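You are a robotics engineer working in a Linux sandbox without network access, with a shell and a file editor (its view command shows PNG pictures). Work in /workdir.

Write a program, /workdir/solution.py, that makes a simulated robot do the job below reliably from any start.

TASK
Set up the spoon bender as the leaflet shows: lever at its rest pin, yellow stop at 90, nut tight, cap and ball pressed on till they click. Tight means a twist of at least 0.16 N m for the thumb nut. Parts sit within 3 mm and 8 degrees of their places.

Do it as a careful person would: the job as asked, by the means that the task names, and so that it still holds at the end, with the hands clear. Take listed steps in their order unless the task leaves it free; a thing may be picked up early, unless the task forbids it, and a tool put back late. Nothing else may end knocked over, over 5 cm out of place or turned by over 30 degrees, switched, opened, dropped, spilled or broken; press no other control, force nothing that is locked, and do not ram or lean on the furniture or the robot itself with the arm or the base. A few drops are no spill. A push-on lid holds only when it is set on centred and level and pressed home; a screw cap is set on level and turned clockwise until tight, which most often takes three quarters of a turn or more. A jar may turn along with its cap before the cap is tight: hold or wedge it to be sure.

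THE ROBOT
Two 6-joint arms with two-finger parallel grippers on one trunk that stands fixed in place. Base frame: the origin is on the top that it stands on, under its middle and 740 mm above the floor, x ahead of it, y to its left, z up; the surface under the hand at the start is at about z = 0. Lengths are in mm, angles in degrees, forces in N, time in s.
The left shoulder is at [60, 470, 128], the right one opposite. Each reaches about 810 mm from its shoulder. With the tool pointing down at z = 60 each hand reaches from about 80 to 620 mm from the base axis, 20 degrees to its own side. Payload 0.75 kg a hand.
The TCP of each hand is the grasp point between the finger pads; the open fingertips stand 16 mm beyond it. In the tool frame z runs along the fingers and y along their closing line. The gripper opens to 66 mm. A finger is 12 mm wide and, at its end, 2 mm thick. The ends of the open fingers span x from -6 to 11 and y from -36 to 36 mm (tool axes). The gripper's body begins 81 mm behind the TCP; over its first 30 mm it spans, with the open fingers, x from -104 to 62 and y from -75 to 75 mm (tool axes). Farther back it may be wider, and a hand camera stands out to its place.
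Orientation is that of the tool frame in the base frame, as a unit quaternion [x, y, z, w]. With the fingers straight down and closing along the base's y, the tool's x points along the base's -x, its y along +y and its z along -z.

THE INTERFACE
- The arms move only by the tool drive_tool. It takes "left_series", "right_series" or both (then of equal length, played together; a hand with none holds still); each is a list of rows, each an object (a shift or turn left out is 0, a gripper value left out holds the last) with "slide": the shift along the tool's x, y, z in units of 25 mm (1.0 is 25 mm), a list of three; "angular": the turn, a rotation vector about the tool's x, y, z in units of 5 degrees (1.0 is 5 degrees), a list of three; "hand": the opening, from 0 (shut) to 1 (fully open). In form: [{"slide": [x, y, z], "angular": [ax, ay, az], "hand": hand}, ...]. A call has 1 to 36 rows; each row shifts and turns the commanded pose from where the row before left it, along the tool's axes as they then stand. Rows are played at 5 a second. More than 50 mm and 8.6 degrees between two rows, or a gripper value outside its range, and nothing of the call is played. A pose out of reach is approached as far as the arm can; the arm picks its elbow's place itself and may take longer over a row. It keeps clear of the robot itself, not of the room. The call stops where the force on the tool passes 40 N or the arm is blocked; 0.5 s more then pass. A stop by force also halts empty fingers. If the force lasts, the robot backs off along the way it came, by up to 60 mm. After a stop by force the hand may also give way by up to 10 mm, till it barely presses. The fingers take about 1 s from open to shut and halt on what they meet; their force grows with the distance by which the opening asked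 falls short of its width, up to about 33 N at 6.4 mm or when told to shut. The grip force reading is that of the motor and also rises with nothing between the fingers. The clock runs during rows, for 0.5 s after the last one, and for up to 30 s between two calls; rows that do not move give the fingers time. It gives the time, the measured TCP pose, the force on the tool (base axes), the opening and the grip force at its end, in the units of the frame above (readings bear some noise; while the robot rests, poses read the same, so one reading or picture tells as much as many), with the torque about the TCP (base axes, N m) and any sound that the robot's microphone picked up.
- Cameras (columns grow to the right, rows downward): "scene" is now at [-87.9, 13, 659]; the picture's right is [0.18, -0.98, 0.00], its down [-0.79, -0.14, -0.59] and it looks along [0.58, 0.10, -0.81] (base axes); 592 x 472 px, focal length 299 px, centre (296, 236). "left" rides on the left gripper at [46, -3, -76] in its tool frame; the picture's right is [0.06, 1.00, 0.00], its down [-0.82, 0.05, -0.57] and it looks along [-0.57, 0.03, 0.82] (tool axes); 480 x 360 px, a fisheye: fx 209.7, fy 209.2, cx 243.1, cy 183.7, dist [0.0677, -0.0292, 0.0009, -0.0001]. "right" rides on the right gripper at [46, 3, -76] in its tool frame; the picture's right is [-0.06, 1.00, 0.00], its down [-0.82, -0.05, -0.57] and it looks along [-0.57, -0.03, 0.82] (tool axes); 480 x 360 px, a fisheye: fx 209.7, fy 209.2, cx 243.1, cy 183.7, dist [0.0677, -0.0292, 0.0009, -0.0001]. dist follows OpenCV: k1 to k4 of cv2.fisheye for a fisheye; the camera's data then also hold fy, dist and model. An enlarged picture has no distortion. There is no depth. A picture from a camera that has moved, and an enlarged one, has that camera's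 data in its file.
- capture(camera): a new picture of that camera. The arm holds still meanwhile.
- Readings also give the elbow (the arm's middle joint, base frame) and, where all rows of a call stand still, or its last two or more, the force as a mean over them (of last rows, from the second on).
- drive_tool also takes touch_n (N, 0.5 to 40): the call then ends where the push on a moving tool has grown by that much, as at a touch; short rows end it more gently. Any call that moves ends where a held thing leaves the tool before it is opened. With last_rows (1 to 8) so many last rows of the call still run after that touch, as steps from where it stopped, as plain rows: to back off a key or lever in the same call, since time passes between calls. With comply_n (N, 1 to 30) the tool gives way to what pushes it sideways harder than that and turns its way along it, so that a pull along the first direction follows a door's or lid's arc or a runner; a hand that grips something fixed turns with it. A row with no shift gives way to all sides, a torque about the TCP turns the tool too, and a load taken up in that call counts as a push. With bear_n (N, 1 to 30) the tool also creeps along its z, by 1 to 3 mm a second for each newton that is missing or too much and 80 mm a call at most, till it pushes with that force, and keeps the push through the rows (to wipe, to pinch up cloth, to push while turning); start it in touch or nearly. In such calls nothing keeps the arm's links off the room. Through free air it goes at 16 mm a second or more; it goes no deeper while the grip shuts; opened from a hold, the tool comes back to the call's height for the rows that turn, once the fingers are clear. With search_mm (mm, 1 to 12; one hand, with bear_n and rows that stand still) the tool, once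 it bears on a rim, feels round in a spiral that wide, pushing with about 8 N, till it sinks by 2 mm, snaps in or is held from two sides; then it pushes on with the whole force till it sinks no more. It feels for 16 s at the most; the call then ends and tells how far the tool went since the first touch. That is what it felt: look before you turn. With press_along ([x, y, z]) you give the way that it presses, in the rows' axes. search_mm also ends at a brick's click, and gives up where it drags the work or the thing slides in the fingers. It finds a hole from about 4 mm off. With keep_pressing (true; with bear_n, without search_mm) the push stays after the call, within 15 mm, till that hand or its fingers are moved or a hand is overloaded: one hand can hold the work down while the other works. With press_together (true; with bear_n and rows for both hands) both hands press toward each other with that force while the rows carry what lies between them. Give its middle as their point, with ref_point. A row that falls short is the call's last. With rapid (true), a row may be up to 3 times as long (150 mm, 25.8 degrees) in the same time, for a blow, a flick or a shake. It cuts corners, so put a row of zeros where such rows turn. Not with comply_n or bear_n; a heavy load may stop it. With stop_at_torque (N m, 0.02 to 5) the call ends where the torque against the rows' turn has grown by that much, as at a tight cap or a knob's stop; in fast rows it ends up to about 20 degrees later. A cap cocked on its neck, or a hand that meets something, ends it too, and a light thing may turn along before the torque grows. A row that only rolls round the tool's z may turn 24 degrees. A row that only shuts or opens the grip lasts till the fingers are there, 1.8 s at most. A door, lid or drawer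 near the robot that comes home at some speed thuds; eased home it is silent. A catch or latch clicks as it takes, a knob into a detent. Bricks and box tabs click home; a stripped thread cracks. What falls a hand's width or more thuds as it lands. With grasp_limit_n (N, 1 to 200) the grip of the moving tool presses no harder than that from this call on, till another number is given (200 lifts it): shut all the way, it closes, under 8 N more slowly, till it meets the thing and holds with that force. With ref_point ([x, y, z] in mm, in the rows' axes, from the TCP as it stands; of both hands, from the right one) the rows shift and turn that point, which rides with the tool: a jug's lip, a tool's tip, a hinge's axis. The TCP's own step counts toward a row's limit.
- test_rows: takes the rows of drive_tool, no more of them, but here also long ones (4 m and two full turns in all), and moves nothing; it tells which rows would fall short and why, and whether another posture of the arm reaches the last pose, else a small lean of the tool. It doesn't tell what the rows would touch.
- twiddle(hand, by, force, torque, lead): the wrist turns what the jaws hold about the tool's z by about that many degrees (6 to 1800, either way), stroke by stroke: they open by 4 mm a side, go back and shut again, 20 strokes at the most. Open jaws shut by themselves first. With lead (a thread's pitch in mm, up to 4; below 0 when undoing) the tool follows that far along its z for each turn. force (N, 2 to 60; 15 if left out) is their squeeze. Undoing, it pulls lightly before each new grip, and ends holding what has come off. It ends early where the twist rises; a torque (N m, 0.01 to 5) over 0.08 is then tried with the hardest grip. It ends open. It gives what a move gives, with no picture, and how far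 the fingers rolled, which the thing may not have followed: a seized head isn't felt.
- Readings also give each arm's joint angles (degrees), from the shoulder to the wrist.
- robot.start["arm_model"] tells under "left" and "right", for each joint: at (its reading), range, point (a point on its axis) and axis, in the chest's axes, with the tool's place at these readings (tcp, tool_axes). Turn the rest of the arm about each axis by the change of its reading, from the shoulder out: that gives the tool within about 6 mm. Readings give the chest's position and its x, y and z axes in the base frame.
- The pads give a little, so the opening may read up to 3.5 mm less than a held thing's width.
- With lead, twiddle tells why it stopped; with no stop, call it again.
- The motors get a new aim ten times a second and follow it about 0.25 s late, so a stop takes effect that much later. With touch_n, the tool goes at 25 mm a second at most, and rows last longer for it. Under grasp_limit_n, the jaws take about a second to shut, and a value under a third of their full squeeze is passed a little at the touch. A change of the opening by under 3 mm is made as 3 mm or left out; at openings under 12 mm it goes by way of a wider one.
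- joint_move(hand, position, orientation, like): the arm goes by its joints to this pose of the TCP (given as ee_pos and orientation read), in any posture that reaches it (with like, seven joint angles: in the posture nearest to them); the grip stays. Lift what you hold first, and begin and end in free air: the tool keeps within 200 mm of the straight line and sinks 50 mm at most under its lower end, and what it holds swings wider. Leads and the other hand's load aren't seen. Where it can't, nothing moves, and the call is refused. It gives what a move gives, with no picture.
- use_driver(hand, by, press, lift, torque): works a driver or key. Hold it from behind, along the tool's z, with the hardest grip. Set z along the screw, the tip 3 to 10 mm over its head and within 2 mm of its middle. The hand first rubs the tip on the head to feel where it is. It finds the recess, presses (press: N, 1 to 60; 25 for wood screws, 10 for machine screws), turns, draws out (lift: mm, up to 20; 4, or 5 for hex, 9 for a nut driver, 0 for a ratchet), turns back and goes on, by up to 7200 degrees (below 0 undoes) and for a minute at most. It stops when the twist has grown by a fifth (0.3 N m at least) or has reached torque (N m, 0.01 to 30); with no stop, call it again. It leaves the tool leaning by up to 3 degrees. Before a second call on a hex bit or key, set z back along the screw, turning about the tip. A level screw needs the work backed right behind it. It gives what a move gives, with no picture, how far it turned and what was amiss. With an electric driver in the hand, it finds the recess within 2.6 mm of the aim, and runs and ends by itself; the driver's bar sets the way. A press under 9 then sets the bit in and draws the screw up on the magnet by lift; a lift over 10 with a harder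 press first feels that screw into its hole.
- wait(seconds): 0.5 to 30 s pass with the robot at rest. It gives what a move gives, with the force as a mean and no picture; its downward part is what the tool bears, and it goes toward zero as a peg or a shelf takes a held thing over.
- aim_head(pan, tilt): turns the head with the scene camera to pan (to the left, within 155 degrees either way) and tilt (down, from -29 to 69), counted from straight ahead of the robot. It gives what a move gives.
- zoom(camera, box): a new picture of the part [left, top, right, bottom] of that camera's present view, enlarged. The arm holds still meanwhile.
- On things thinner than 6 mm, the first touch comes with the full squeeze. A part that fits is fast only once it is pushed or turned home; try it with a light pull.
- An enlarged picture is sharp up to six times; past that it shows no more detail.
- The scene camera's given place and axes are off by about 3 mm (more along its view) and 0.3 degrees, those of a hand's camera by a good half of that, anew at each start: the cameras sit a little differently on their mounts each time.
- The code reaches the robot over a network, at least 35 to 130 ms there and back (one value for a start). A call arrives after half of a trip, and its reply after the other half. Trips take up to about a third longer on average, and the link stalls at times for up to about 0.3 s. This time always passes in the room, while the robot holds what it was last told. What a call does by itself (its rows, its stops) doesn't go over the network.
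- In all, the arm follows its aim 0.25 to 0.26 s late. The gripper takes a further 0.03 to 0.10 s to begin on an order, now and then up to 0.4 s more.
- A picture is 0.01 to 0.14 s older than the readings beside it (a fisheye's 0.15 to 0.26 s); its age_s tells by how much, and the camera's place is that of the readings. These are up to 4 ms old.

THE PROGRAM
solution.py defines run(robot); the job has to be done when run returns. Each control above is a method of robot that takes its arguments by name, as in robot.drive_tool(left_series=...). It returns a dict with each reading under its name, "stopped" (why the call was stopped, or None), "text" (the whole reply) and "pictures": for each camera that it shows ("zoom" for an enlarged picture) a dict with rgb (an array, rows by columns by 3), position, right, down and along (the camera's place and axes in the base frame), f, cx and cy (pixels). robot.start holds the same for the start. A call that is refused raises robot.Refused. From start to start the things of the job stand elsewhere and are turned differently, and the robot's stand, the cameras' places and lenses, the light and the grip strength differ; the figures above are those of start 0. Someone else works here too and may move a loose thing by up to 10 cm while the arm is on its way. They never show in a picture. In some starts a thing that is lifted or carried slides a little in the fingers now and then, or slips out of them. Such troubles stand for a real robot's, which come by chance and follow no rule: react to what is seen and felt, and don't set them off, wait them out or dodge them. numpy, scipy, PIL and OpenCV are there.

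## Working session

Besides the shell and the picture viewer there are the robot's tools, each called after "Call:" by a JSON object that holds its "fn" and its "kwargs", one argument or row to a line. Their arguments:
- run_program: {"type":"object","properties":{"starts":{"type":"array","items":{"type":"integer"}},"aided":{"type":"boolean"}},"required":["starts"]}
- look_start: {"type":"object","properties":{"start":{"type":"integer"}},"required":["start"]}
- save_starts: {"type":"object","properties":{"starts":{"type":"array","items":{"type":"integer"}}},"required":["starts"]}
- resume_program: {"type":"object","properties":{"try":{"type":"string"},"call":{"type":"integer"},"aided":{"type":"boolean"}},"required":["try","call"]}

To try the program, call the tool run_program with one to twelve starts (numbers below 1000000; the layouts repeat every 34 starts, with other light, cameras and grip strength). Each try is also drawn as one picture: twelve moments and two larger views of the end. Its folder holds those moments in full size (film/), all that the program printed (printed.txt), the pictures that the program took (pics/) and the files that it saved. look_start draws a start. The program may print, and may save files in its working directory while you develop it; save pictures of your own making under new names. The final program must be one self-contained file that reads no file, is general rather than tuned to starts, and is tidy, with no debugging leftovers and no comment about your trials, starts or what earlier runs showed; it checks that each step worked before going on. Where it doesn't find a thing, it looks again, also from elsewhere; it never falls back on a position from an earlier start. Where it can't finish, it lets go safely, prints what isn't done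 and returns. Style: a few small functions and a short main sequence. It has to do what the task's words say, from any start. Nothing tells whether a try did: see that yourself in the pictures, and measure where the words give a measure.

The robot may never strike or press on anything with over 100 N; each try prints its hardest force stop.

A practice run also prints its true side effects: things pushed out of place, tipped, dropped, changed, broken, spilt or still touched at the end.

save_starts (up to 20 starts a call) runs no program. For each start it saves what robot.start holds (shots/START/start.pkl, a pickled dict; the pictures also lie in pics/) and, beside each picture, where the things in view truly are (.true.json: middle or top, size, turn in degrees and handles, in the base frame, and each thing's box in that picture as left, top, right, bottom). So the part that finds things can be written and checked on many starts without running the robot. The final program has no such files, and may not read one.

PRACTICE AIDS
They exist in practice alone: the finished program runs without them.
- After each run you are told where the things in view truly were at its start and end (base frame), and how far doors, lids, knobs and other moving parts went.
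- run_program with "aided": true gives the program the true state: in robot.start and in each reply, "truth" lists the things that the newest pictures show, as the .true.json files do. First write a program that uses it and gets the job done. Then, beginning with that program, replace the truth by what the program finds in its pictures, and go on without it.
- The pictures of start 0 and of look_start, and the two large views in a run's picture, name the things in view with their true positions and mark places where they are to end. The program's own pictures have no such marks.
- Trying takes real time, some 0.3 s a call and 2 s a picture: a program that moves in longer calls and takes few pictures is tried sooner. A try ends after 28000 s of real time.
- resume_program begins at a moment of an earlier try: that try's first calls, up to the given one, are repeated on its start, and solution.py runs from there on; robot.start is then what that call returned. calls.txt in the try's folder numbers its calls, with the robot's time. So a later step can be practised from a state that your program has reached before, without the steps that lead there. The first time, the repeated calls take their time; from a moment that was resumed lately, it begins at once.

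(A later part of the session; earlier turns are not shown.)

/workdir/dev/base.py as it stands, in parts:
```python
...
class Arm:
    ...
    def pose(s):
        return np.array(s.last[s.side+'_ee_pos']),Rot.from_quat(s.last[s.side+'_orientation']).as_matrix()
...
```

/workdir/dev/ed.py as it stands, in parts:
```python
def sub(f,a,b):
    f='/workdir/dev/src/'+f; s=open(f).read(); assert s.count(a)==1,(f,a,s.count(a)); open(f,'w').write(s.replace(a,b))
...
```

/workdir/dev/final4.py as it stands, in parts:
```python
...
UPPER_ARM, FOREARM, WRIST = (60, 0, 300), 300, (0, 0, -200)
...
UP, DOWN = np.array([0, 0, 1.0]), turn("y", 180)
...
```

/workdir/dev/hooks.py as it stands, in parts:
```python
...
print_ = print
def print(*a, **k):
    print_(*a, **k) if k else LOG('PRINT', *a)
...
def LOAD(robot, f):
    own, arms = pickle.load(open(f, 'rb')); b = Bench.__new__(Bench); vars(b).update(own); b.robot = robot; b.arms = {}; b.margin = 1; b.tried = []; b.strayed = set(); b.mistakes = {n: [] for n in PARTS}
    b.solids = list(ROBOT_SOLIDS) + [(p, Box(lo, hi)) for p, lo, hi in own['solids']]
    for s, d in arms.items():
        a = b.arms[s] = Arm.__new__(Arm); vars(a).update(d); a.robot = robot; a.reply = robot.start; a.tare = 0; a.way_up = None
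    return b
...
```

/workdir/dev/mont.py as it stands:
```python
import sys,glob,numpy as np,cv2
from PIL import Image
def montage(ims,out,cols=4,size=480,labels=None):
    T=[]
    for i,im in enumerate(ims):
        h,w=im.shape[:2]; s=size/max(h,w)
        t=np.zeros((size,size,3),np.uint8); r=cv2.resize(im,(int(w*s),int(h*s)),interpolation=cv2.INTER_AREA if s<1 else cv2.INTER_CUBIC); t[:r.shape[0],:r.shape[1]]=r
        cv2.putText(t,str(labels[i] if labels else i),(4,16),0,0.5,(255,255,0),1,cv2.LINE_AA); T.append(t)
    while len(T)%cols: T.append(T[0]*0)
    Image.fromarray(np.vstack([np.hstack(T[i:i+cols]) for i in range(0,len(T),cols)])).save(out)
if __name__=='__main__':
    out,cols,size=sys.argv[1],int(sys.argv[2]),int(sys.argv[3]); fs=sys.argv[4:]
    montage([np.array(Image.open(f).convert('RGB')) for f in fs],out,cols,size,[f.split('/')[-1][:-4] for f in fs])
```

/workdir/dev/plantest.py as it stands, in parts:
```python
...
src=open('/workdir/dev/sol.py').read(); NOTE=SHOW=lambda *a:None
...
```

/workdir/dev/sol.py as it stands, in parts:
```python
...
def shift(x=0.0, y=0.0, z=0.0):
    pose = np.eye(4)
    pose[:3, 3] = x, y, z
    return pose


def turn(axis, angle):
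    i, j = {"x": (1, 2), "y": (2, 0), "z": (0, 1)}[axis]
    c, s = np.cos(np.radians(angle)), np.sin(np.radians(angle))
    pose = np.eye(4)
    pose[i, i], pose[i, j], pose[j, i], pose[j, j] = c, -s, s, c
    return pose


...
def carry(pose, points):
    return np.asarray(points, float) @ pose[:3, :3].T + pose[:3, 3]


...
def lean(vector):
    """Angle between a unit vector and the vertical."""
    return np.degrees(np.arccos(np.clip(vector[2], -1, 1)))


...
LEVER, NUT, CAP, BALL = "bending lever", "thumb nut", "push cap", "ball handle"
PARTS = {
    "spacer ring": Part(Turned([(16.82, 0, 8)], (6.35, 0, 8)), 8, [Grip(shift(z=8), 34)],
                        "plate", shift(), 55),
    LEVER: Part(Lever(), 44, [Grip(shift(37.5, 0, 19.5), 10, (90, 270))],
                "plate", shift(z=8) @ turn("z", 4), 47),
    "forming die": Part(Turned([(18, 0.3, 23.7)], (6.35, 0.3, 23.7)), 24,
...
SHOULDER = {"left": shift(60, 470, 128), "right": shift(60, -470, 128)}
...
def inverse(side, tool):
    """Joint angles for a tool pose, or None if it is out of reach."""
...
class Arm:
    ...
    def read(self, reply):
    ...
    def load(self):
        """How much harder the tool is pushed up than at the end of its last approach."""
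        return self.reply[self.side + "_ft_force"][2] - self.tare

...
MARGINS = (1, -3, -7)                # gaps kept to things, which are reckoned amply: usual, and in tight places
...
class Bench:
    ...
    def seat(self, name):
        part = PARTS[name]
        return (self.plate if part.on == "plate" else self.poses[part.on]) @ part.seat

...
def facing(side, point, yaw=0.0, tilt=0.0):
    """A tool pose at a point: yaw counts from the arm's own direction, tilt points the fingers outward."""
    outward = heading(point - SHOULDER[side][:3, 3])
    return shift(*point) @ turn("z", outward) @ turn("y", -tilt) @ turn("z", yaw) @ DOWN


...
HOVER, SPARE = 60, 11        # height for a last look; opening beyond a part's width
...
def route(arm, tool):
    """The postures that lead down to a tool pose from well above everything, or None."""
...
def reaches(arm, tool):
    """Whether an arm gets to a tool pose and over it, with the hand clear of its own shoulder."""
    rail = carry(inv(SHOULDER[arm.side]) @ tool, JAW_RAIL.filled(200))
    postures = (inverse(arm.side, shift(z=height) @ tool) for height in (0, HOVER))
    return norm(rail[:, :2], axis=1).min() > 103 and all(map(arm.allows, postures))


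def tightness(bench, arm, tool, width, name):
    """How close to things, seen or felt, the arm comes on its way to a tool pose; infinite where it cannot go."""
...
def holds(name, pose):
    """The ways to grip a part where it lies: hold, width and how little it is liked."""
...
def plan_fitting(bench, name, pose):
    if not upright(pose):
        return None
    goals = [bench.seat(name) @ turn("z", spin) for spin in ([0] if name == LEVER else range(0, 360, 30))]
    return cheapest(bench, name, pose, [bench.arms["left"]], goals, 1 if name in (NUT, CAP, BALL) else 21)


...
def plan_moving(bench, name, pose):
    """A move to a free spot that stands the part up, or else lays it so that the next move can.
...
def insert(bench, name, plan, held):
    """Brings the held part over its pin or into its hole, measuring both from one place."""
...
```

View /workdir/view/m.png

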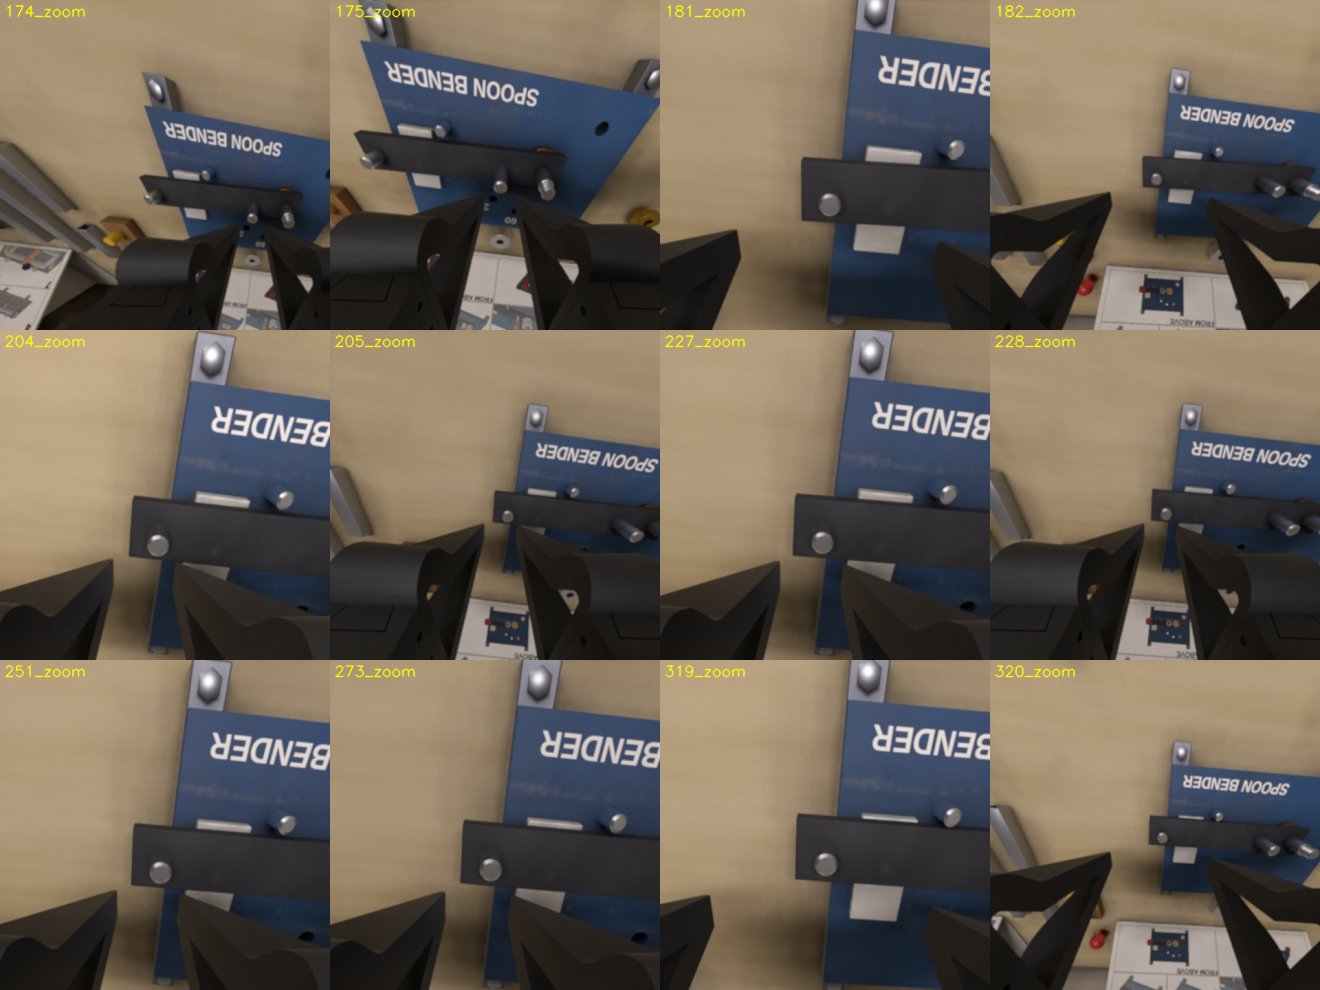

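```bash
cd /workdir; cat > /tmp/w.py <<'E'
import sys,glob,pickle; sys.path.insert(0,'/workdir/dev')
from stiff import *
import re
rows=[]
for f in sorted(glob.glob('/workdir/runs/*/drives.pkl')):
    d0=f[:-10]
    st=sorted(glob.glob(d0+'state_*.pkl'))
    if not st: continue
    try: own,arms=pickle.load(open(st[0],'rb'))
    except Exception as e: continue
    if not own.get('solids'): continue
    wall=own['solids'][-1][0][1,3]; true=5*round(own['plate'][1,3]/5)+455
    D=pickle.load(open(f,'rb')); best=None
    for d in D:
        if d['side']!='left': continue
        q=d['q']+d['off']; up=SHOULDER['left']@turn('z',q[0])@turn('y',q[1])
        y=carry(up,[20,0,300])[1]
        if best is None or y>best[0]: best=(y,d['n'],q.round(1),carry(up,[0,0,300])[1])
    rows.append((true-best[0],d0[14:-1],wall,true,best))
print('wall error',np.percentile([r[2]-r[3] for r in rows],[0,5,50,95,100]),len(rows))
for r in sorted(rows,key=lambda r:r[0])[:14]: print('%.1f'%r[0],r[1],r[2],r[3],r[4][1],r[4][2],'%.1f'%(r[3]-r[4][3]))
E
python3 /tmp/w.py; grep -n -A8 'def sample' dev/src/*.py | head -20; cat shots/*/pics/000_scene.true.json 2>/dev/null | head -c 600
```

```text
wall error [-11.  -9.  -1.  11.  18.] 79
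42.3 026_start8 574.0 585 55 [-48.7 -22.6 129.1  -6.3  94.6 -17.4] 28.4
44.3 053_start176 586.0 585 370 [-44.  -23.6 141.    1.   62.  -14.4] 31.6
48.0 042_start30 590.0 585 101 [-48.3 -21.2 149.3 -55.9  36.7  93.8] 34.1
50.9 044_start108 588.0 585 339 [-43.2 -22.  140.6  -0.7  60.9 -43.2] 38.2
51.1 026_start6 592.0 585 301 [-43.3 -21.8 140.5  -0.1  60.5 -13. ] 38.4
51.7 043_start124 632.0 635 216 [-59.7 -29.7 143.9  -0.3  64.9  15.7] 36.6
52.6 042_start7 582.0 585 282 [-78.6 -16.  137.1   5.9  41.2  38.7] 33.8
53.4 036_start35 630.0 635 382 [ -68.7  -27.3  146.3    8.6   44.  -153.3] 36.8
58.7 027_start9 582.0 580 40 [-48.1 -17.1 138.1  -0.   58.4  56.6] 44.5
58.8 034_start40 578.0 585 40 [-79.4 -14.8 139.9  -2.2  79.2  -3.5] 39.8
60.4 043_start123 582.0 585 208 [-62.7 -15.6 133.6  -0.1  61.6  -2.5] 43.3
60.9 028_start19 580.0 585 228 [ -54.4  -16.6  134.4   -0.3   61.7 -113.9] 45.3
61.9 029_start19 580.0 585 4 [-55.3 -16.2 133.8   0.   62.   35. ] 46.1
63.7 039_start55 588.0 585 393 [-61.7 -15.  133.3  -0.2  61.3 -62. ] 46.6
dev/src/c_vision.py:99:def sample(image, pixels):
dev/src/c_vision.py-100-    if image.ndim == 3:
dev/src/c_vision.py-101-        return np.stack([sample(image[..., k], pixels) for k in range(3)], -1)
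dev/src/c_vision.py-102-    return map_coordinates(image, [pixels[..., 1], pixels[..., 0]], order=1, mode="nearest")
dev/src/c_vision.py-103-
dev/src/c_vision.py-104-
dev/src/c_vision.py-105-def nearest_edges(view, pixels, normals, cues, reach):
dev/src/c_vision.py-106-    """For each point: how far along its normal the likeliest edge lies, and whether there is one."""
dev/src/c_vision.py-107-    steps = np.arange(-reach - 3, reach + 3.1, 0.5)
{"time_s": 0.0, "things": [{"name": "spacer ring", "centre": [209.0, 100.0, 4.0], "size": [34.0, 34.0, 8.0], "yaw": -155.0, "tilt": 0, "foot_top_z": [0.0, 8.0], "box": [275, 286, 289, 301]}, {"name": "bending lever", "centre": [407.0, -8.0, 22.0], "size": [177.0, 30.0, 44.0], "yaw": 2.0, "tilt": 0, "foot_top_z": [0.0, 44.0], "box": [328, 206, 344, 263]}, {"name": "forming die", "centre": [191.0, 265.0, 12.0], "size": [36.0, 36.0, 24.0], "yaw": 99.0, "tilt": 0, "foot_top_z": [0.0, 24.0], "box": [203, 278, 221, 296]}, {"name": "roller", "centre": [458.0, 303.0, 12.0], "size": [26.0, 26.0, 24.0],
```

```bash
cd /workdir; cat dev/plantest.py | head -60; cat > /tmp/p.py <<'E'
import sys,pickle,os; os.chdir('/tmp')
exec(open('/workdir/dev/sol.py').read()); exec(open('/workdir/dev/hooks.py').read())
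class R: start={}; Refused=Exception
b=LOAD(R,'/workdir/runs/053_start176/state_366.pkl')
name='roller'; arm=b.arms['left']; pose=b.poses[name]; print_(pose[:3,3], b.solids[-1][0][:3,3])
for m in MARGINS:
    b.margin=m; p=plan_fitting(b,name,pose); print_(m, p and lean(-p.hold[:3,2]))
b.margin=1
out=[]
for hold,w,c in holds(name,pose):
    if lean(-hold[:3,2])<21 and reaches(arm,pose@hold):
        q=route(arm,pose@hold)[2]; up=SHOULDER['left']@turn('z',q[0])@turn('y',q[1])
        out.append((c+tightness(b,arm,pose@hold,w+SPARE,name),c,q.round(),586-carry(up,[20,0,300])[1]))
for o in sorted(out,key=lambda o:o[0])[:25]: print_('%.0f %.0f'%o[:2],o[2],'%.1f'%o[3])
E
python3 /tmp/p.py
```

```text
import sys,time,pickle,glob
src=open('/workdir/dev/sol.py').read(); NOTE=SHOW=lambda *a:None
exec(src)
def LOAD(f):
    own, arms = pickle.load(open(f, 'rb')); b = Bench.__new__(Bench); vars(b).update(own); b.arms = {}; b.margin = 1; b.tried = []; b.strayed = set(); b.mistakes={n:[] for n in PARTS}
    b.solids = list(ROBOT_SOLIDS) + [(p, Box(lo, hi)) for p, lo, hi in own['solids']]
    for s, d in arms.items():
        a = b.arms[s] = Arm.__new__(Arm); vars(a).update(d)
    return b
if __name__=='__main__':
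  b=LOAD(sys.argv[1]); name=sys.argv[2]; tilt=float(sys.argv[3])
  b.poses.pop(name,None); print('spot',free_spot(b,name))
  for xy in eval(sys.argv[4]):
    out=[]
    for yaw in range(0,360,90):
        b.poses[name]=shift(*xy)@resting(name,tilt,yaw); t=time.time(); s=''
        try:
            for k in range(5):
                p=plan_fitting(b,name,b.poses[name])
                if p: s+='F'; break
                p=plan_moving(b,name,b.poses[name])
                if not p: raise Trouble()
                s+='%s%d>%d,'%(p.arm.side[0],lean(-p.hold[:3,2])+.5,lean(p.goal[:3,2])+.5); b.poses[name]=p.goal
        except Trouble: s+='X'
        out.append(s+'(%ds)'%(time.time()-t))
    print(xy,*out)
[207.85 328.08  -0.3 ] [  0. 586.   0.]
1 0.0
-3 0.0
-7 0.0
13 5 [-47. -18. 138.   3.  64.  27.] 61.7
13 5 [-45. -18. 138.   1.  65.  14.] 64.3
13 5 [-38. -21. 140.  -5.  62. -66.] 62.2
13 5 [-44. -18. 138.   0.  65.   1.] 66.1
13 5 [-39. -20. 139.  -5.  63. -52.] 64.6
13 5 [-40. -20. 140.  -5.  63. 127.] 61.3
13 5 [-43. -18. 138.  -1.  65. -12.] 67.0
13 5 [-40. -19. 139.  -4.  64. -38.] 66.2
13 5 [-41. -20. 139.  -4.  64. 141.] 62.5
13 5 [-42. -19. 139.  -3.  65. 154.] 63.2
13 5 [-41. -18. 138.  -2.  64. -25.] 67.0
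13 5 [-40. -21. 140.  -5.  62. 113.] 59.4
13 5 [-38. -22. 141.  -6.  61. -80.] 59.3
14 5 [ -46.  -19.  139.    3.   65. -152.] 58.8
14 5 [-48. -19. 139.   4.  64.  41.] 58.3
15 5 [-39. -22. 141.  -6.  61.  98.] 57.0
16 0 [-43. -22. 141.  -0.  61. -28.] 52.7
16 0 [-44. -22. 141.  -0.  61. -14.] 52.7
16 0 [-43. -22. 141.  -0.  61. -43.] 52.6
16 5 [ -47.  -20.  139.    4.   64. -139.] 56.1
16 0 [-44. -22. 141.  -0.  61.   1.] 52.6
16 0 [-43. -22. 141.  -0.  61. -58.] 52.4
16 5 [-38. -23. 142.  -6.  60. -95.] 55.7
17 0 [-44. -22. 141.  -0.  61.  16.] 52.3
17 0 [-43. -22. 141.  -0.  61. -73.] 52.1
```

```bash
cd /workdir; cat > /tmp/p2.py <<'E'
import sys,glob,time,re
exec(open('/workdir/dev/plantest.py').read().split("if __name__")[0].replace("exec(src)","exec(src.replace('.min() - 45,','.min() - LINK,'))"))
seen=set()
for f in sorted(glob.glob('/workdir/runs/0[2-5]*/state_*.pkl'),reverse=True):
    try: b=LOAD(f)
    except Exception: continue
    if not b.loose or len(b.solids)<7: continue
    name=b.loose[0]
    if name not in b.poses: continue
    p=b.poses[name]; wall=b.solids[-1][0][1,3]
    r=norm(p[:2,3]-[60,470]); key=(name,*np.round(p[:2,3]/15))
    if r>250 or wall>650 or key in seen: continue
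    seen.add(key); out=[]
    for LINK in (45,54):
        for m in MARGINS:
            b.margin=m; d=plan_fitting(b,name,p); pl=d or plan_moving(b,name,p)
            if pl: break
        if pl:
            q=route(pl.arm,p@pl.hold)[2]; up=SHOULDER['left']@turn('z',q[0])@turn('y',q[1])
            out.append('m%d %s %s slant%.0f clear%.0f'%(m,'direct' if d else 'move',pl.arm.side,lean(-pl.hold[:3,2]),wall-carry(up,[20,0,300])[1]))
        else: out.append('NONE')
    print(f[14:-4],name,p[:2,3].round(),wall,'|',' | '.join(out),flush=True)
E
timeout 560 python3 /tmp/p2.py
```

```text
053_start176/state_366 roller [208. 328.] 586.0 | m1 direct left slant0 clear53 | m1 direct left slant5 clear67
051_start145/state_97 spacer ring [208. 304.] 592.0 | m1 direct left slant0 clear69 | m1 direct left slant0 clear67
044_start119/state_206 thumb nut [245. 381.] 628.0 | m1 direct left slant0 clear116 | m1 direct left slant0 clear117
043_start125/state_157 forming die [261. 402.] 586.0 | m1 direct left slant0 clear89 | m1 direct left slant0 clear87
043_start124/state_212 thumb nut [152. 317.] 632.0 | m1 direct left slant0 clear56 | m1 direct left slant0 clear56
043_start123/state_204 thumb nut [170. 257.] 582.0 | m1 direct left slant0 clear59 | m1 direct left slant0 clear59
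043_start123/state_155 forming die [274. 405.] 582.0 | m1 direct left slant0 clear91 | m1 direct left slant0 clear91
039_start37/state_434 thumb nut [246. 330.] 634.0 | m1 direct left slant0 clear123 | m1 direct left slant0 clear124
039_start37/state_278 forming die [216. 430.] 634.0 | m1 direct left slant0 clear130 | m1 direct left slant0 clear129
039_start24/state_232 forming die [248. 423.] 622.0 | m1 direct left slant0 clear128 | m1 direct left slant0 clear125
034_start71/state_253 thumb nut [249. 330.] 632.0 | m1 direct left slant0 clear124 | m1 direct left slant0 clear124
034_start71/state_202 forming die [218. 430.] 632.0 | m1 direct left slant0 clear129 | m1 direct left slant0 clear128
034_start69/state_379 roller [239. 407.] 636.0 | m1 direct left slant0 clear130 | m1 direct left slant0 clear127
034_start69/state_269 thumb nut [245. 491.] 636.0 | m1 direct left slant0 clear181 | m1 direct left slant0 clear178
034_start68/state_158 forming die [186. 268.] 630.0 | m1 direct left slant0 clear109 | m1 direct left slant0 clear111
030_start0/state_244 forming die [188. 267.] 638.0 | m1 direct left slant0 clear121 | m1 direct left slant0 clear121
029_start19/state_0 thumb nut [199. 277.] 580.0 | m1 direct left slant0 clear60 | m1 direct left slant0 clear60
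028_start17/state_265 thumb nut [246. 383.] 630.0 | m1 direct left slant0 clear120 | m1 direct left slant0 clear120
028_start16/state_310 roller [116. 279.] 578.0 | m1 direct left slant10 clear52 | m1 direct left slant15 clear71
028_start15/state_367 roller [245. 361.] 590.0 | m1 direct left slant0 clear77 | m1 direct left slant0 clear78
027_start11/state_299 roller [165. 301.] 584.0 | m1 direct left slant10 clear64 | m1 direct left slant10 clear64
026_start10/state_166 forming die [284. 486.] 636.0 | m1 direct left slant0 clear171 | m1 direct left slant0 clear171
```

```bash
cd /workdir; ls shots | tr '\n' ' '; cat > /tmp/p3.py <<'E'
import sys,glob,time,re,json
exec(open('/workdir/dev/plantest.py').read().split("if __name__")[0].replace("exec(src)","exec(src.replace('.min() - 45,','.min() - LINK,'))"))
# start positions and plate place from the runs' true states
L={}
for d in glob.glob('/workdir/shots/*'):
    n=int(d.split('/')[-1])%34
    for f in glob.glob(d+'/pics/*.true.json'):
        for t in json.load(open(f))['things']:
            if t['name'] in PARTS: L.setdefault(n,{})[t['name']]=t['centre']
S={}
for f in sorted(glob.glob('/workdir/runs/0[2-5]*/state_*.pkl')):
    n=int(re.search(r'start(\d+)',f).group(1))%34
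    try: b=LOAD(f)
    except Exception: continue
    if len(b.solids)>=7 and len(b.loose)==9: S[n]=f
print(len(L),len(S),[n for n in range(34) if n not in S])
for n in sorted(L):
    if n not in S: continue
    b=LOAD(S[n]); wall=5*round(b.plate[1,3]/5)+455
    b.poses={k:shift(c[0],c[1],0) for k,c in L[n].items() if k!=LEVER}; b.poses[LEVER]=b.seat(LEVER)
    for name,c in L[n].items():
        if name==LEVER or norm(np.array(c[:2])-[60,470])>250: continue
        p=b.poses[name]; out=[]
        q=inverse('left',shift(z=75)@facing('left',p[:3,3]))
        if q is not None and wall-carry(SHOULDER['left']@turn('z',q[0])@turn('y',q[1]),[20,0,300])[1]>70: continue
        for LINK in (45,54):
            for m in MARGINS:
                b.margin=m; d=plan_fitting(b,name,p); pl=d or plan_moving(b,name,p)
                if pl: break
            if pl:
                q=route(pl.arm,p@pl.hold)[2]; up=SHOULDER['left']@turn('z',q[0])@turn('y',q[1])
                out.append('m%d %s %s slant%.0f clear%.0f'%(m,'direct' if d else 'move',pl.arm.side,lean(-pl.hold[:3,2]),wall-carry(up,[20,0,300])[1]))
            else: out.append('NONE')
        print(n,name,c[:2],wall,b.solids[-1][0][1,3],'|',' | '.join(out),flush=True)
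E
timeout 560 python3 /tmp/p3.py
```

```text
0 1 10 11 12 13 14 15 16 17 18 19 2 3 4 5 6 7 8 9 20 30 [26, 29, 32, 33]
2 spacer ring [206.0, 421.0] 585 582.0 | m1 direct left slant0 clear69 | m1 direct left slant0 clear69
6 spacer ring [76.0, 336.0] 585 586.0 | m1 move left slant25 clear59 | m1 move left slant30 clear81
6 roller [207.0, 327.0] 585 586.0 | m1 direct left slant0 clear51 | m1 direct left slant5 clear66
8 spacer ring [141.0, 341.0] 585 586.0 | m1 direct left slant20 clear63 | m1 direct left slant20 clear65
9 spacer ring [212.0, 308.0] 580 592.0 | m1 direct left slant0 clear55 | m1 direct left slant0 clear58
11 roller [170.0, 301.0] 590 598.0 | m1 direct left slant5 clear57 | m1 direct left slant5 clear57
16 roller [124.0, 282.0] 585 578.0 | m1 direct left slant10 clear60 | m1 direct left slant15 clear78
```

Call:
{"fn": "save_starts", "kwargs": {
  "starts": [20,21,22,23,24,25,26,27,28,29,30,31,32,33]
}}

```text
shots/20: start.pkl, pics/000_scene.true.json, pics/000_right.true.json, pics/000_left.true.json
shots/21: start.pkl, pics/000_scene.true.json, pics/000_right.true.json, pics/000_left.true.json
shots/22: start.pkl, pics/000_scene.true.json, pics/000_right.true.json, pics/000_left.true.json
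shots/23: start.pkl, pics/000_scene.true.json, pics/000_right.true.json, pics/000_left.true.json
shots/24: start.pkl, pics/000_scene.true.json, pics/000_right.true.json, pics/000_left.true.json
shots/25: start.pkl, pics/000_scene.true.json, pics/000_right.true.json, pics/000_left.true.json
shots/26: start.pkl, pics/000_scene.true.json, pics/000_right.true.json, pics/000_left.true.json
shots/27: start.pkl, pics/000_scene.true.json, pics/000_right.true.json, pics/000_left.true.json
shots/28: start.pkl, pics/000_scene.true.json, pics/000_right.true.json, pics/000_left.true.json
shots/29: start.pkl, pics/000_scene.true.json, pics/000_right.true.json, pics/000_left.true.json
shots/30: start.pkl, pics/000_scene.true.json, pics/000_right.true.json, pics/000_left.true.json
shots/31: start.pkl, pics/000_scene.true.json, pics/000_right.true.json, pics/000_left.true.json
shots/32: start.pkl, pics/000_scene.true.json, pics/000_right.true.json, pics/000_left.true.json
shots/33: start.pkl, pics/000_scene.true.json, pics/000_right.true.json, pics/000_left.true.json
```

```bash
cd /workdir; python3 - <<'E'
s=open('/tmp/p3.py').read()
s=s.replace("if len(b.solids)>=7 and len(b.loose)==9: S[n]=f","if len(b.solids)>=7 and (len(b.loose)==9 or n not in S): S[n]=f")
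s=s.replace("    if n not in S: continue\n","    if n<20: continue\n    if n not in S: print(n,'no state',{k:c[:2] for k,c in L[n].items() if norm(np.array(c[:2])-[60,470])<250}); continue\n")
open('/tmp/p3.py','w').write(s)
E
timeout 560 python3 /tmp/p3.py
```

```text
34 30 [26, 29, 32, 33]
21 thumb nut [171.0, 258.0] 585 582.0 | m1 direct left slant0 clear61 | m1 direct left slant0 clear62
22 thumb nut [156.0, 319.0] 635 632.0 | m1 direct left slant0 clear61 | m1 direct left slant0 clear61
26 no state {'spacer ring': [113.0, 306.0]}
29 no state {'forming die': [154.0, 348.0]}
32 no state {}
33 no state {'forming die': [225.0, 321.0], 'roller': [289.0, 380.0]}
```

```bash
cd /workdir; python3 - <<'E'
s=open('/tmp/p3.py').read()
s=s.replace("""src.replace('.min() - 45,','.min() - LINK,')""","""src.replace('carry(upper, [20, 0, 300])','carry(upper, [LINK, 0, 300])')""").replace("(45,54)","(20,0)")
s=s.replace("wall-carry(up,[20,0,300])[1]))","wall-carry(up,[0,0,300])[1]))").replace("    if n<20: continue\n","")
s=s.replace("print(len(L)","""for n in (26,29,32,33):
    f=glob.glob('/workdir/shots/%d/pics/*.true.json'%n); ty=[t['centre'] for g in f for t in json.load(open(g))['things'] if t['name']=='long tube']
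    print(n,sorted(map(tuple,ty))[:1])
print(len(L)""")
open('/tmp/p3.py','w').write(s)
E
timeout 560 python3 /tmp/p3.py
```

```text
26 [(330.0, -290.0, 10.0)]
29 [(330.0, -340.0, 10.0)]
32 [(330.0, -340.0, 10.0)]
33 [(330.0, -340.0, 10.0)]
34 30 [26, 29, 32, 33]
2 spacer ring [206.0, 421.0] 585 582.0 | m1 direct left slant0 clear64 | m1 direct left slant0 clear64
6 spacer ring [76.0, 336.0] 585 586.0 | m1 move left slant25 clear40 | m1 move left slant30 clear55
6 roller [207.0, 327.0] 585 586.0 | m1 direct left slant0 clear38 | m1 direct left slant5 clear53
8 spacer ring [141.0, 341.0] 585 586.0 | m1 direct left slant20 clear47 | m1 direct left slant20 clear50
9 spacer ring [212.0, 308.0] 580 592.0 | m1 direct left slant0 clear41 | m1 direct left slant0 clear44
11 roller [170.0, 301.0] 590 598.0 | m1 direct left slant5 clear41 | m1 direct left slant10 clear52
16 roller [124.0, 282.0] 585 578.0 | m1 direct left slant10 clear41 | m1 direct left slant15 clear58
21 thumb nut [171.0, 258.0] 585 582.0 | m1 direct left slant0 clear45 | m1 move left slant5 clear61
22 thumb nut [156.0, 319.0] 635 632.0 | m1 direct left slant0 clear46 | m1 move left slant5 clear64
26 no state {'spacer ring': [113.0, 306.0]}
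29 no state {'forming die': [154.0, 348.0]}
32 no state {}
33 no state {'forming die': [225.0, 321.0], 'roller': [289.0, 380.0]}
```

```bash
cd /workdir; python3 - <<'E'
import sys; sys.path.insert(0,'dev')
from ed import *
sub('g_plan.py','carry(upper, [20, 0, 300])','carry(upper, UPPER_ARM[2] * UP)')
E
dev/build.sh; python3 dev/lint.py; awk 'length>120' solution.py; grep -c -E 'NOTE|SHOW' solution.py; cp solution.py dev/final5.py; rm -rf /tmp/src_final5; cp -r dev/src /tmp/src_final5; diff dev/final4.py dev/final5.py
```

```text
unused def run
undefined set() lines 1524
0
1067c1067
<         links += [carry(upper, [20, 0, 300]), *np.linspace(carry(upper, UPPER_ARM), carry(pose, WRIST), 6)]
---
>         links += [carry(upper, UPPER_ARM[2] * UP), *np.linspace(carry(upper, UPPER_ARM), carry(pose, WRIST), 6)]
```

Call:
{"fn": "run_program", "kwargs": {
  "starts": [191,192,196,199,210,212]
}}

```text
start 191: the program ran to its end; ended at 1067 s after 709 calls; force stops 0; side effects: none; picture: runs/055_start191/film.png
truly, at the start (base frame, mm): spacer ring middle [303.0, 311.0, 4.0], turned -115.0 degrees; bending lever middle [348.0, -48.0, 22.0], turned 2.0 degrees; forming die middle [275.0, 406.0, 12.0], turned -25.0 degrees; roller middle [193.0, 67.0, 12.0], turned -42.0 degrees; tall stop middle [532.0, -179.0, 29.0], turned -7.0 degrees; angle stop middle [339.0, -97.0, 21.0], turned 120.0 degrees; thumb nut middle [171.0, 258.0, 12.0], turned 0.0 degrees; push cap middle [271.0, -167.0, 8.0], turned -62.0 degrees; ball handle middle [177.0, -35.0, 15.0], turned -159.0 degrees; leaflet middle [574.0, -540.0, 133.0], turned -90.0 degrees; long tube middle [330.0, -340.0, 10.0], turned 0.0 degrees; long tube middle [350.0, -280.0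, 10.0], turned 0.0 degrees; short tube middle [430.0, -220.0, 10.0], turned 0.0 degrees; short tube middle [310.0, -220.0, 10.0], turned 0.0 degrees; clamp bar middle [320.0, -740.0, 6.0], turned -90.0 degrees; locating stop middle [392.0, -807.0, 29.0], turned -90.0 degrees
truly, at the end (base frame, mm): spacer ring middle [275.0, 130.0, 34.0], turned 2.0 degrees; bending lever middle [275.0, 58.0, 60.0], turned -90.0 degrees; forming die middle [275.0, 130.0, 60.0], turned 93.0 degrees; roller middle [275.0, 93.0, 60.0], turned -134.0 degrees; tall stop middle [239.0, 172.0, 43.0], turned -36.0 degrees; angle stop middle [336.0, 152.0, 35.0], turned 29.0 degrees; thumb nut middle [275.0, 130.0, 85.0], turned -55.0 degrees; push cap middle [275.0, 93.0, 81.0], turned 29.0 degrees; ball handle middle [275.0, -15.0, 73.0], turned 94.0 degrees; long tube middle [330.0, -340.0, 10.0], turned 0.0 degrees; long tube middle [350.0, -280.0, 10.0], turned 0.0 degrees; short tube middle [310.0, -220.0, 10.0], turned 0.0 degrees; leaflet middle [574.0, -540.0, 133.0], turned -90.0 degrees; short tube middle [430.0, -220.0, 10.0], turned 0.0 degrees; short stop rack middle [410.0, -140.0, 10.0], turned -90.0 degrees; clamp bar middle [320.0, -740.0, 6.0], turned -90.0 degrees
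the forming die is not where it was seen
The spoon bender is set up.

start 192: the program ran to its end; ended at 1121 s after 749 calls; force stops 0; side effects: none; picture: runs/055_start192/film.png
truly, at the start (base frame, mm): spacer ring middle [219.0, 467.0, 4.0], turned 14.0 degrees; bending lever middle [295.0, -10.0, 22.0], turned -1.0 degrees; forming die middle [393.0, 401.0, 12.0], turned 77.0 degrees; roller middle [414.0, 332.0, 12.0], turned 97.0 degrees; tall stop middle [498.0, -61.0, 33.0], turned -57.0 degrees; angle stop middle [300.0, -89.0, 21.0], turned -12.0 degrees; thumb nut middle [156.0, 319.0, 12.0], turned -94.0 degrees; push cap middle [266.0, -126.0, 8.0], turned 18.0 degrees; ball handle middle [191.0, 76.0, 15.0], turned -162.0 degrees; leaflet middle [624.0, -490.0, 133.0], turned -90.0 degrees; long tube middle [380.0, -290.0, 10.0], turned 0.0 degrees; clamp bar middle [370.0, -690.0, 6.0], turned -90.0 degrees; long tube middle [400.0, -230.0, 10.0], turned 0.0 degrees; locating stop middle [442.0, -757.0, 29.0], turned -90.0 degrees; locating stop middle [498.0, -757.0, 29.0], turned -90.0 degrees; short tube middle [360.0, -170.0, 10.0], turned 0.0 degrees
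truly, at the end (base frame, mm): spacer ring middle [325.0, 180.0, 34.0], turned -44.0 degrees; bending lever middle [325.0, 108.0, 60.0], turned -90.0 degrees; forming die middle [325.0, 180.0, 60.0], turned -73.0 degrees; roller middle [325.0, 143.0, 60.0], turned -49.0 degrees; tall stop middle [289.0, 222.0, 43.0], turned -58.0 degrees; angle stop middle [386.0, 202.0, 35.0], turned 79.0 degrees; thumb nut middle [325.0, 180.0, 85.0], turned -86.0 degrees; push cap middle [325.0, 143.0, 81.0], turned 78.0 degrees; ball handle middle [325.0, 35.0, 73.0], turned 57.0 degrees; long tube middle [380.0, -290.0, 10.0], turned 0.0 degrees; long tube middle [400.0, -230.0, 10.0], turned 0.0 degrees; clamp bar middle [370.0, -690.0, 6.0], turned -90.0 degrees; short tube middle [360.0, -170.0, 10.0], turned 0.0 degrees; leaflet middle [624.0, -490.0, 133.0], turned -90.0 degrees; short tube middle [480.0, -170.0, 10.0], turned 0.0 degrees; leaflet middle [618.0, 207.0, 133.0], turned -88.0 degrees
the push cap is not where it was seen
The spoon bender is set up.

start 196: the program ran to its end; ended at 1021 s after 661 calls; force stops 0; side effects: none; picture: runs/055_start196/film.png
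truly, at the start (base frame, mm): spacer ring middle [113.0, 306.0, 4.0], turned -100.0 degrees; bending lever middle [307.0, 5.0, 22.0], turned 3.0 degrees; forming die middle [428.0, 213.0, 12.0], turned -165.0 degrees; roller middle [427.0, 299.0, 12.0], turned -115.0 degrees; tall stop middle [335.0, -100.0, 29.0], turned 6.0 degrees; angle stop middle [292.0, -114.0, 21.0], turned 66.0 degrees; thumb nut middle [412.0, 367.0, 12.0], turned -44.0 degrees; push cap middle [184.0, 89.0, 8.0], turned -59.0 degrees; ball handle middle [428.0, 106.0, 15.0], turned 10.0 degrees; leaflet middle [574.0, -490.0, 133.0], turned -90.0 degrees; long tube middle [330.0, -290.0, 10.0], turned 0.0 degrees; clamp bar middle [320.0, -690.0, 6.0], turned -90.0 degrees; long tube middle [350.0, -230.0, 10.0], turned 0.0 degrees; locating stop middle [392.0, -757.0, 29.0], turned -90.0 degrees; locating stop middle [448.0, -757.0, 29.0], turned -90.0 degrees; short tube middle [430.0, -170.0, 10.0], turned 0.0 degrees
truly, at the end (base frame, mm): spacer ring middle [275.0, 180.0, 34.0], turned -44.0 degrees; bending lever middle [274.0, 108.0, 60.0], turned -91.0 degrees; forming die middle [275.0, 180.0, 60.0], turned 106.0 degrees; roller middle [274.0, 142.0, 60.0], turned -51.0 degrees; tall stop middle [239.0, 222.0, 43.0], turned 7.0 degrees; angle stop middle [336.0, 202.0, 35.0], turned -15.0 degrees; thumb nut middle [275.0, 180.0, 85.0], turned -25.0 degrees; push cap middle [274.0, 143.0, 81.0], turned -119.0 degrees; ball handle middle [273.0, 35.0, 73.0], turned 122.0 degrees; long tube middle [330.0, -290.0, 10.0], turned 0.0 degrees; leaflet middle [574.0, -490.0, 133.0], turned -90.0 degrees; long tube middle [350.0, -230.0, 10.0], turned 0.0 degrees; clamp bar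 middle [320.0, -690.0, 6.0], turned -90.0 degrees; short tube middle [310.0, -170.0, 10.0], turned 0.0 degrees; short tube middle [430.0, -170.0, 10.0], turned 0.0 degrees; locating stop middle [392.0, -757.0, 29.0], turned -90.0 degrees
the thumb nut is not fast on its seat
The spoon bender is set up.

start 199: the program ran to its end; ended at 1175 s after 731 calls; force stops 0; side effects: none; picture: runs/055_start199/film.png
truly, at the start (base frame, mm): spacer ring middle [204.0, 257.0, 4.0], turned 144.0 degrees; bending lever middle [212.0, -94.0, 22.0], turned -7.0 degrees; forming die middle [154.0, 348.0, 12.0], turned -27.0 degrees; roller middle [193.0, 67.0, 12.0], turned 0.0 degrees; tall stop middle [444.0, -58.0, 29.0], turned -32.0 degrees; angle stop middle [515.0, -65.0, 25.0], turned -113.0 degrees; thumb nut middle [397.0, 264.0, 12.0], turned 1.0 degrees; push cap middle [124.0, -154.0, 8.0], turned 88.0 degrees; ball handle middle [117.0, 74.0, 15.0], turned -161.0 degrees; leaflet middle [574.0, -540.0, 133.0], turned -90.0 degrees; long tube middle [330.0, -340.0, 10.0], turned 0.0 degrees; long tube middle [350.0, -280.0, 10.0], turned 0.0 degrees; short tube middle [430.0, -220.0, 10.0], turned 0.0 degrees; short tube middle [310.0, -220.0, 10.0], turned 0.0 degrees; clamp bar middle [320.0, -740.0, 6.0], turned -90.0 degrees; locating stop middle [392.0, -807.0, 29.0], turned -90.0 degrees
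truly, at the end (base frame, mm): spacer ring middle [275.0, 130.0, 34.0], turned 27.0 degrees; bending lever middle [275.0, 58.0, 60.0], turned -90.0 degrees; forming die middle [275.0, 130.0, 60.0], turned 62.0 degrees; roller middle [275.0, 93.0, 60.0], turned -88.0 degrees; tall stop middle [239.0, 172.0, 43.0], turned 176.0 degrees; angle stop middle [336.0, 152.0, 35.0], turned 157.0 degrees; thumb nut middle [275.0, 130.0, 85.0], turned -27.0 degrees; push cap middle [275.0, 93.0, 81.0], turned -150.0 degrees; ball handle middle [275.0, -15.0, 73.0], turned 38.0 degrees; long tube middle [330.0, -340.0, 10.0], turned 0.0 degrees; long tube middle [350.0, -280.0, 10.0], turned 0.0 degrees; short tube middle [310.0, -220.0, 10.0], turned 0.0 degrees; leaflet middle [574.0, -540.0, 133.0], turned -90.0 degrees; short tube middle [430.0, -220.0, 10.0], turned 0.0 degrees; leaflet middle [553.0, 204.0, 133.0], turned -84.0 degrees; clamp bar middle [320.0, -740.0, 6.0], turned -90.0 degrees
the bending lever is not where it was seen
The spoon bender is set up.

start 210: the program ran to its end; ended at 1366 s after 824 calls; force stops 0; side effects: none; picture: runs/055_start210/film.png
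truly, at the start (base frame, mm): spacer ring middle [76.0, 336.0, 4.0], turned -59.0 degrees; bending lever middle [321.0, -54.0, 22.0], turned 4.0 degrees; forming die middle [396.0, 129.0, 12.0], turned -86.0 degrees; roller middle [207.0, 327.0, 12.0], turned 84.0 degrees; tall stop middle [482.0, -135.0, 33.0], turned -78.0 degrees; angle stop middle [346.0, -108.0, 21.0], turned -143.0 degrees; thumb nut middle [329.0, 267.0, 12.0], turned 1.0 degrees; push cap middle [100.0, 25.0, 8.0], turned 17.0 degrees; ball handle middle [411.0, 46.0, 15.0], turned -100.0 degrees; short tube middle [310.0, -220.0, 10.0], turned 0.0 degrees; short stop rack middle [457.0, -140.0, 10.0], turned -78.0 degrees; leaflet middle [571.0, 119.0, 133.0], turned -89.0 degrees; short tube middle [430.0, -220.0, 10.0], turned 0.0 degrees; long tube middle [350.0, -280.0, 10.0], turned 0.0 degrees; long tube middle [330.0, -340.0, 10.0], turned 0.0 degrees
truly, at the end (base frame, mm): spacer ring middle [275.0, 130.0, 34.0], turned 59.0 degrees; bending lever middle [274.0, 58.0, 60.0], turned -91.0 degrees; forming die middle [275.0, 130.0, 60.0], turned 5.0 degrees; roller middle [275.0, 92.0, 60.0], turned 174.0 degrees; tall stop middle [239.0, 172.0, 43.0], turned -108.0 degrees; angle stop middle [336.0, 152.0, 35.0], turned -50.0 degrees; thumb nut middle [275.0, 130.0, 85.0], turned -172.0 degrees; push cap middle [275.0, 93.0, 81.0], turned -133.0 degrees; ball handle middle [273.0, -15.0, 73.0], turned 66.0 degrees; long tube middle [330.0, -340.0, 10.0], turned 0.0 degrees; long tube middle [350.0, -280.0, 10.0], turned 0.0 degrees; short tube middle [310.0, -220.0, 10.0], turned 0.0 degrees; leaflet middle [574.0, -540.0, 133.0], turned -90.0 degrees; short tube middle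 [430.0, -220.0, 10.0], turned 0.0 degrees; clamp bar middle [320.0, -740.0, 6.0], turned -90.0 degrees; short stop rack middle [452.0, -142.0, 10.0], turned -79.0 degrees
the grip missed the spacer ring
the angle stop is not where it should be in the hand
The spoon bender is set up.

start 212: the program ran to its end; ended at 1206 s after 772 calls; force stops 0; side effects: none; picture: runs/055_start212/film.png
truly, at the start (base frame, mm): spacer ring middle [141.0, 341.0, 4.0], turned 127.0 degrees; bending lever middle [258.0, -63.0, 22.0], turned -23.0 degrees; forming die middle [333.0, 441.0, 12.0], turned -52.0 degrees; roller middle [85.0, 168.0, 12.0], turned -121.0 degrees; tall stop middle [507.0, -77.0, 29.0], turned -133.0 degrees; angle stop middle [379.0, -46.0, 8.0], turned -160.0 degrees; thumb nut middle [314.0, 341.0, 12.0], turned 132.0 degrees; push cap middle [210.0, -187.0, 8.0], turned -170.0 degrees; ball handle middle [330.0, -169.0, 15.0], turned -94.0 degrees; leaflet middle [574.0, -540.0, 133.0], turned -90.0 degrees; long tube middle [330.0, -340.0, 10.0], turned 0.0 degrees; long tube middle [350.0, -280.0, 10.0], turned 0.0 degrees; short tube middle [430.0, -220.0, 10.0], turned 0.0 degrees; short tube middle [310.0, -220.0, 10.0], turned 0.0 degrees; clamp bar middle [320.0, -740.0, 6.0], turned -90.0 degrees; locating stop middle [392.0, -807.0, 29.0], turned -90.0 degrees
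truly, at the end (base frame, mm): spacer ring middle [275.0, 130.0, 34.0], turned 72.0 degrees; bending lever middle [275.0, 59.0, 60.0], turned -91.0 degrees; forming die middle [275.0, 130.0, 60.0], turned 159.0 degrees; roller middle [275.0, 93.0, 60.0], turned -75.0 degrees; tall stop middle [239.0, 172.0, 43.0], turned -128.0 degrees; angle stop middle [336.0, 152.0, 35.0], turned 80.0 degrees; thumb nut middle [275.0, 130.0, 85.0], turned -99.0 degrees; push cap middle [275.0, 93.0, 81.0], turned 12.0 degrees; ball handle middle [274.0, -15.0, 73.0], turned 96.0 degrees; long tube middle [330.0, -340.0, 10.0], turned 0.0 degrees; long tube middle [350.0, -280.0, 10.0], turned 0.0 degrees; short tube middle [310.0, -220.0, 10.0], turned 0.0 degrees; leaflet middle [574.0, -540.0, 133.0], turned -90.0 degrees; leaflet middle [510.0, 212.0, 133.0], turned -79.0 degrees; short tube middle [430.0, -220.0, 10.0], turned 0.0 degrees; clamp bar middle [320.0, -740.0, 6.0], turned -90.0 degrees
The spoon bender is set up.
```

```bash
cd /workdir; cat > /tmp/pat.py <<'E'
import sys
for r in sys.argv[1:]:
    L=[l.split() for l in open('/workdir/runs/%s/calls.txt'%r)]
    s=''
    for l in L:
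        k={'drive_tool':'.','zoom':'z','capture':'C','aim_head':'H','wait':'w'}.get(l[3],'?')
        if int(l[0])%100==1: s+='\n%4s %7s '%(l[0],l[1])
        s+=k
    print(r,s)
E
python3 /tmp/pat.py 055_start196 055_start210; ls runs/055_start196/pics/*.png | sed 's/.*\///' | awk -F_ '$1>200 && $1<400' | tr '\n' ' '; echo;  ls runs/055_start210/pics/*.png | sed 's/.*\///' | awk -F_ '$1>640' | tr '\n' ' '
```

```text
055_start196 
   1     2.0 ..HCz.z..z.z.z.z.z..z..z.z.z.Czzzzzz..z...............z..zzz.................zz....z...............z
 101   169.7 ...zzz................zz....zz....................zz....z..............z....zzz.....................
 201   304.3 .zz.....z.............z..zzz........................................................................
 301   505.3 .............zz.....zz...z...............................zz...zz...z.............z..zzz.............
 401   651.4 zz....z.............z...zzz.............zz..........................zz....z.............z...z.......
 501   787.8 ........z..............z...zzz..............zz.............zz...zz....z.............z....zzz........
 601   927.6 .........zz...z...............z...zzz.............zz...zz....
055_start210 
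   1     1.8 ..HCz.z..z.z.z.z.z..z..z.z.z.Czzzzzz..z................z...z..............z.................zz..Czzz
 101   211.8 zzz..z............z..zzz.........................zz....z...............z..zzz.....................zz
 201   369.9 .....zz...................zz...z.............z...zzz....................zz....z.............z..zzz..
 301   502.9 .....................................................................zz...zz...z..................z.
 401   706.0 .zzz..................zz....z............z..zzz............zz.............zz....z..............z...z
 501   839.4 ................z..............z...zzz.............zz............zz...zz...z..............z.........
 601   984.5 ...............zz..CzzzzzzCzzzzzz.z.z.z.z.z.z..z.z.z.z.z.z...z..............z...z................z..
 701  1192.5 ...........z..zzz..............zz....z...............z...z................z................z..zzz...
 801  1336.1 .............zz...zz....
201_zoom.png 206_zoom.png 207_zoom.png 208_zoom.png 233_zoom.png 234_zoom.png 241_zoom.png 256_zoom.png 259_zoom.png 260_zoom.png 261_zoom.png 354_zoom.png 355_zoom.png 362_zoom.png 363_zoom.png 367_zoom.png 
664_zoom.png 665_zoom.png 668_scene.png 669_zoom.png 670_zoom.png 671_zoom.png 672_zoom.png 673_zoom.png 674_zoom.png 675_scene.png 676_zoom.png 677_zoom.png 678_zoom.png 679_zoom.png 680_zoom.png 681_zoom.png 683_zoom.png 685_zoom.png 687_zoom.png 689_zoom.png 691_zoom.png 693_zoom.png 696_zoom.png 698_zoom.png 701_zoom.png 703_zoom.png 705_zoom.png 707_zoom.png 711_zoom.png 726_zoom.png 731_zoom.png 748_zoom.png 762_zoom.png 766_zoom.png 767_zoom.png 768_zoom.png 783_zoom.png 784_zoom.png 789_zoom.png 805_zoom.png 810_zoom.png 827_zoom.png 844_zoom.png 847_zoom.png 848_zoom.png 849_zoom.png 867_zoom.png 868_zoom.png 872_zoom.png 873_zoom.png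 
```

```bash
cd /workdir; P=runs/055_start196/pics; Q=runs/055_start210/pics; python3 dev/mont.py view/m.png 4 330 $P/261_zoom.png $P/354_zoom.png $P/355_zoom.png $P/362_zoom.png $P/363_zoom.png $P/367_zoom.png $(ls $P/40*_zoom.png | head -2) $(ls $Q/6[2-4]*_zoom.png | tail -1) $Q/664_zoom.png $Q/665_zoom.png $Q/711_zoom.png; sed -n 228,315p runs/055_start196/calls.txt | awk '{printf "%s:%.1f ", $1, $2-p; p=$2}'
```

```text
228:341.1 229:1.1 230:1.0 231:0.9 232:1.0 233:0.9 234:1.0 235:1.0 236:0.9 237:16.8 238:2.2 239:1.1 240:2.0 241:1.0 242:3.5 243:1.0 244:1.8 245:8.3 246:1.2 247:1.1 248:1.0 249:3.6 250:0.9 251:1.8 252:8.4 253:1.2 254:1.1 255:1.1 256:3.6 257:0.9 258:1.6 259:8.0 260:1.1 261:1.2 262:1.0 263:3.5 264:1.0 265:1.7 266:6.4 267:1.1 268:1.2 269:1.0 270:3.5 271:1.1 272:1.5 273:8.5 274:1.1 275:1.2 276:0.9 277:3.6 278:1.0 279:1.7 280:7.2 281:1.2 282:1.1 283:1.0 284:3.5 285:1.1 286:1.8 287:5.4 288:1.2 289:1.2 290:0.9 291:2.6 292:1.0 293:1.3 294:1.2 295:1.1 296:1.2 297:1.2 298:1.1 299:1.2 300:1.2 301:1.2 302:1.1 303:1.2 304:1.2 305:1.1 306:1.2 307:1.2 308:1.1 309:1.0 310:6.7 311:1.2 312:1.2 313:1.8 314:0.0 315:0.1 
```

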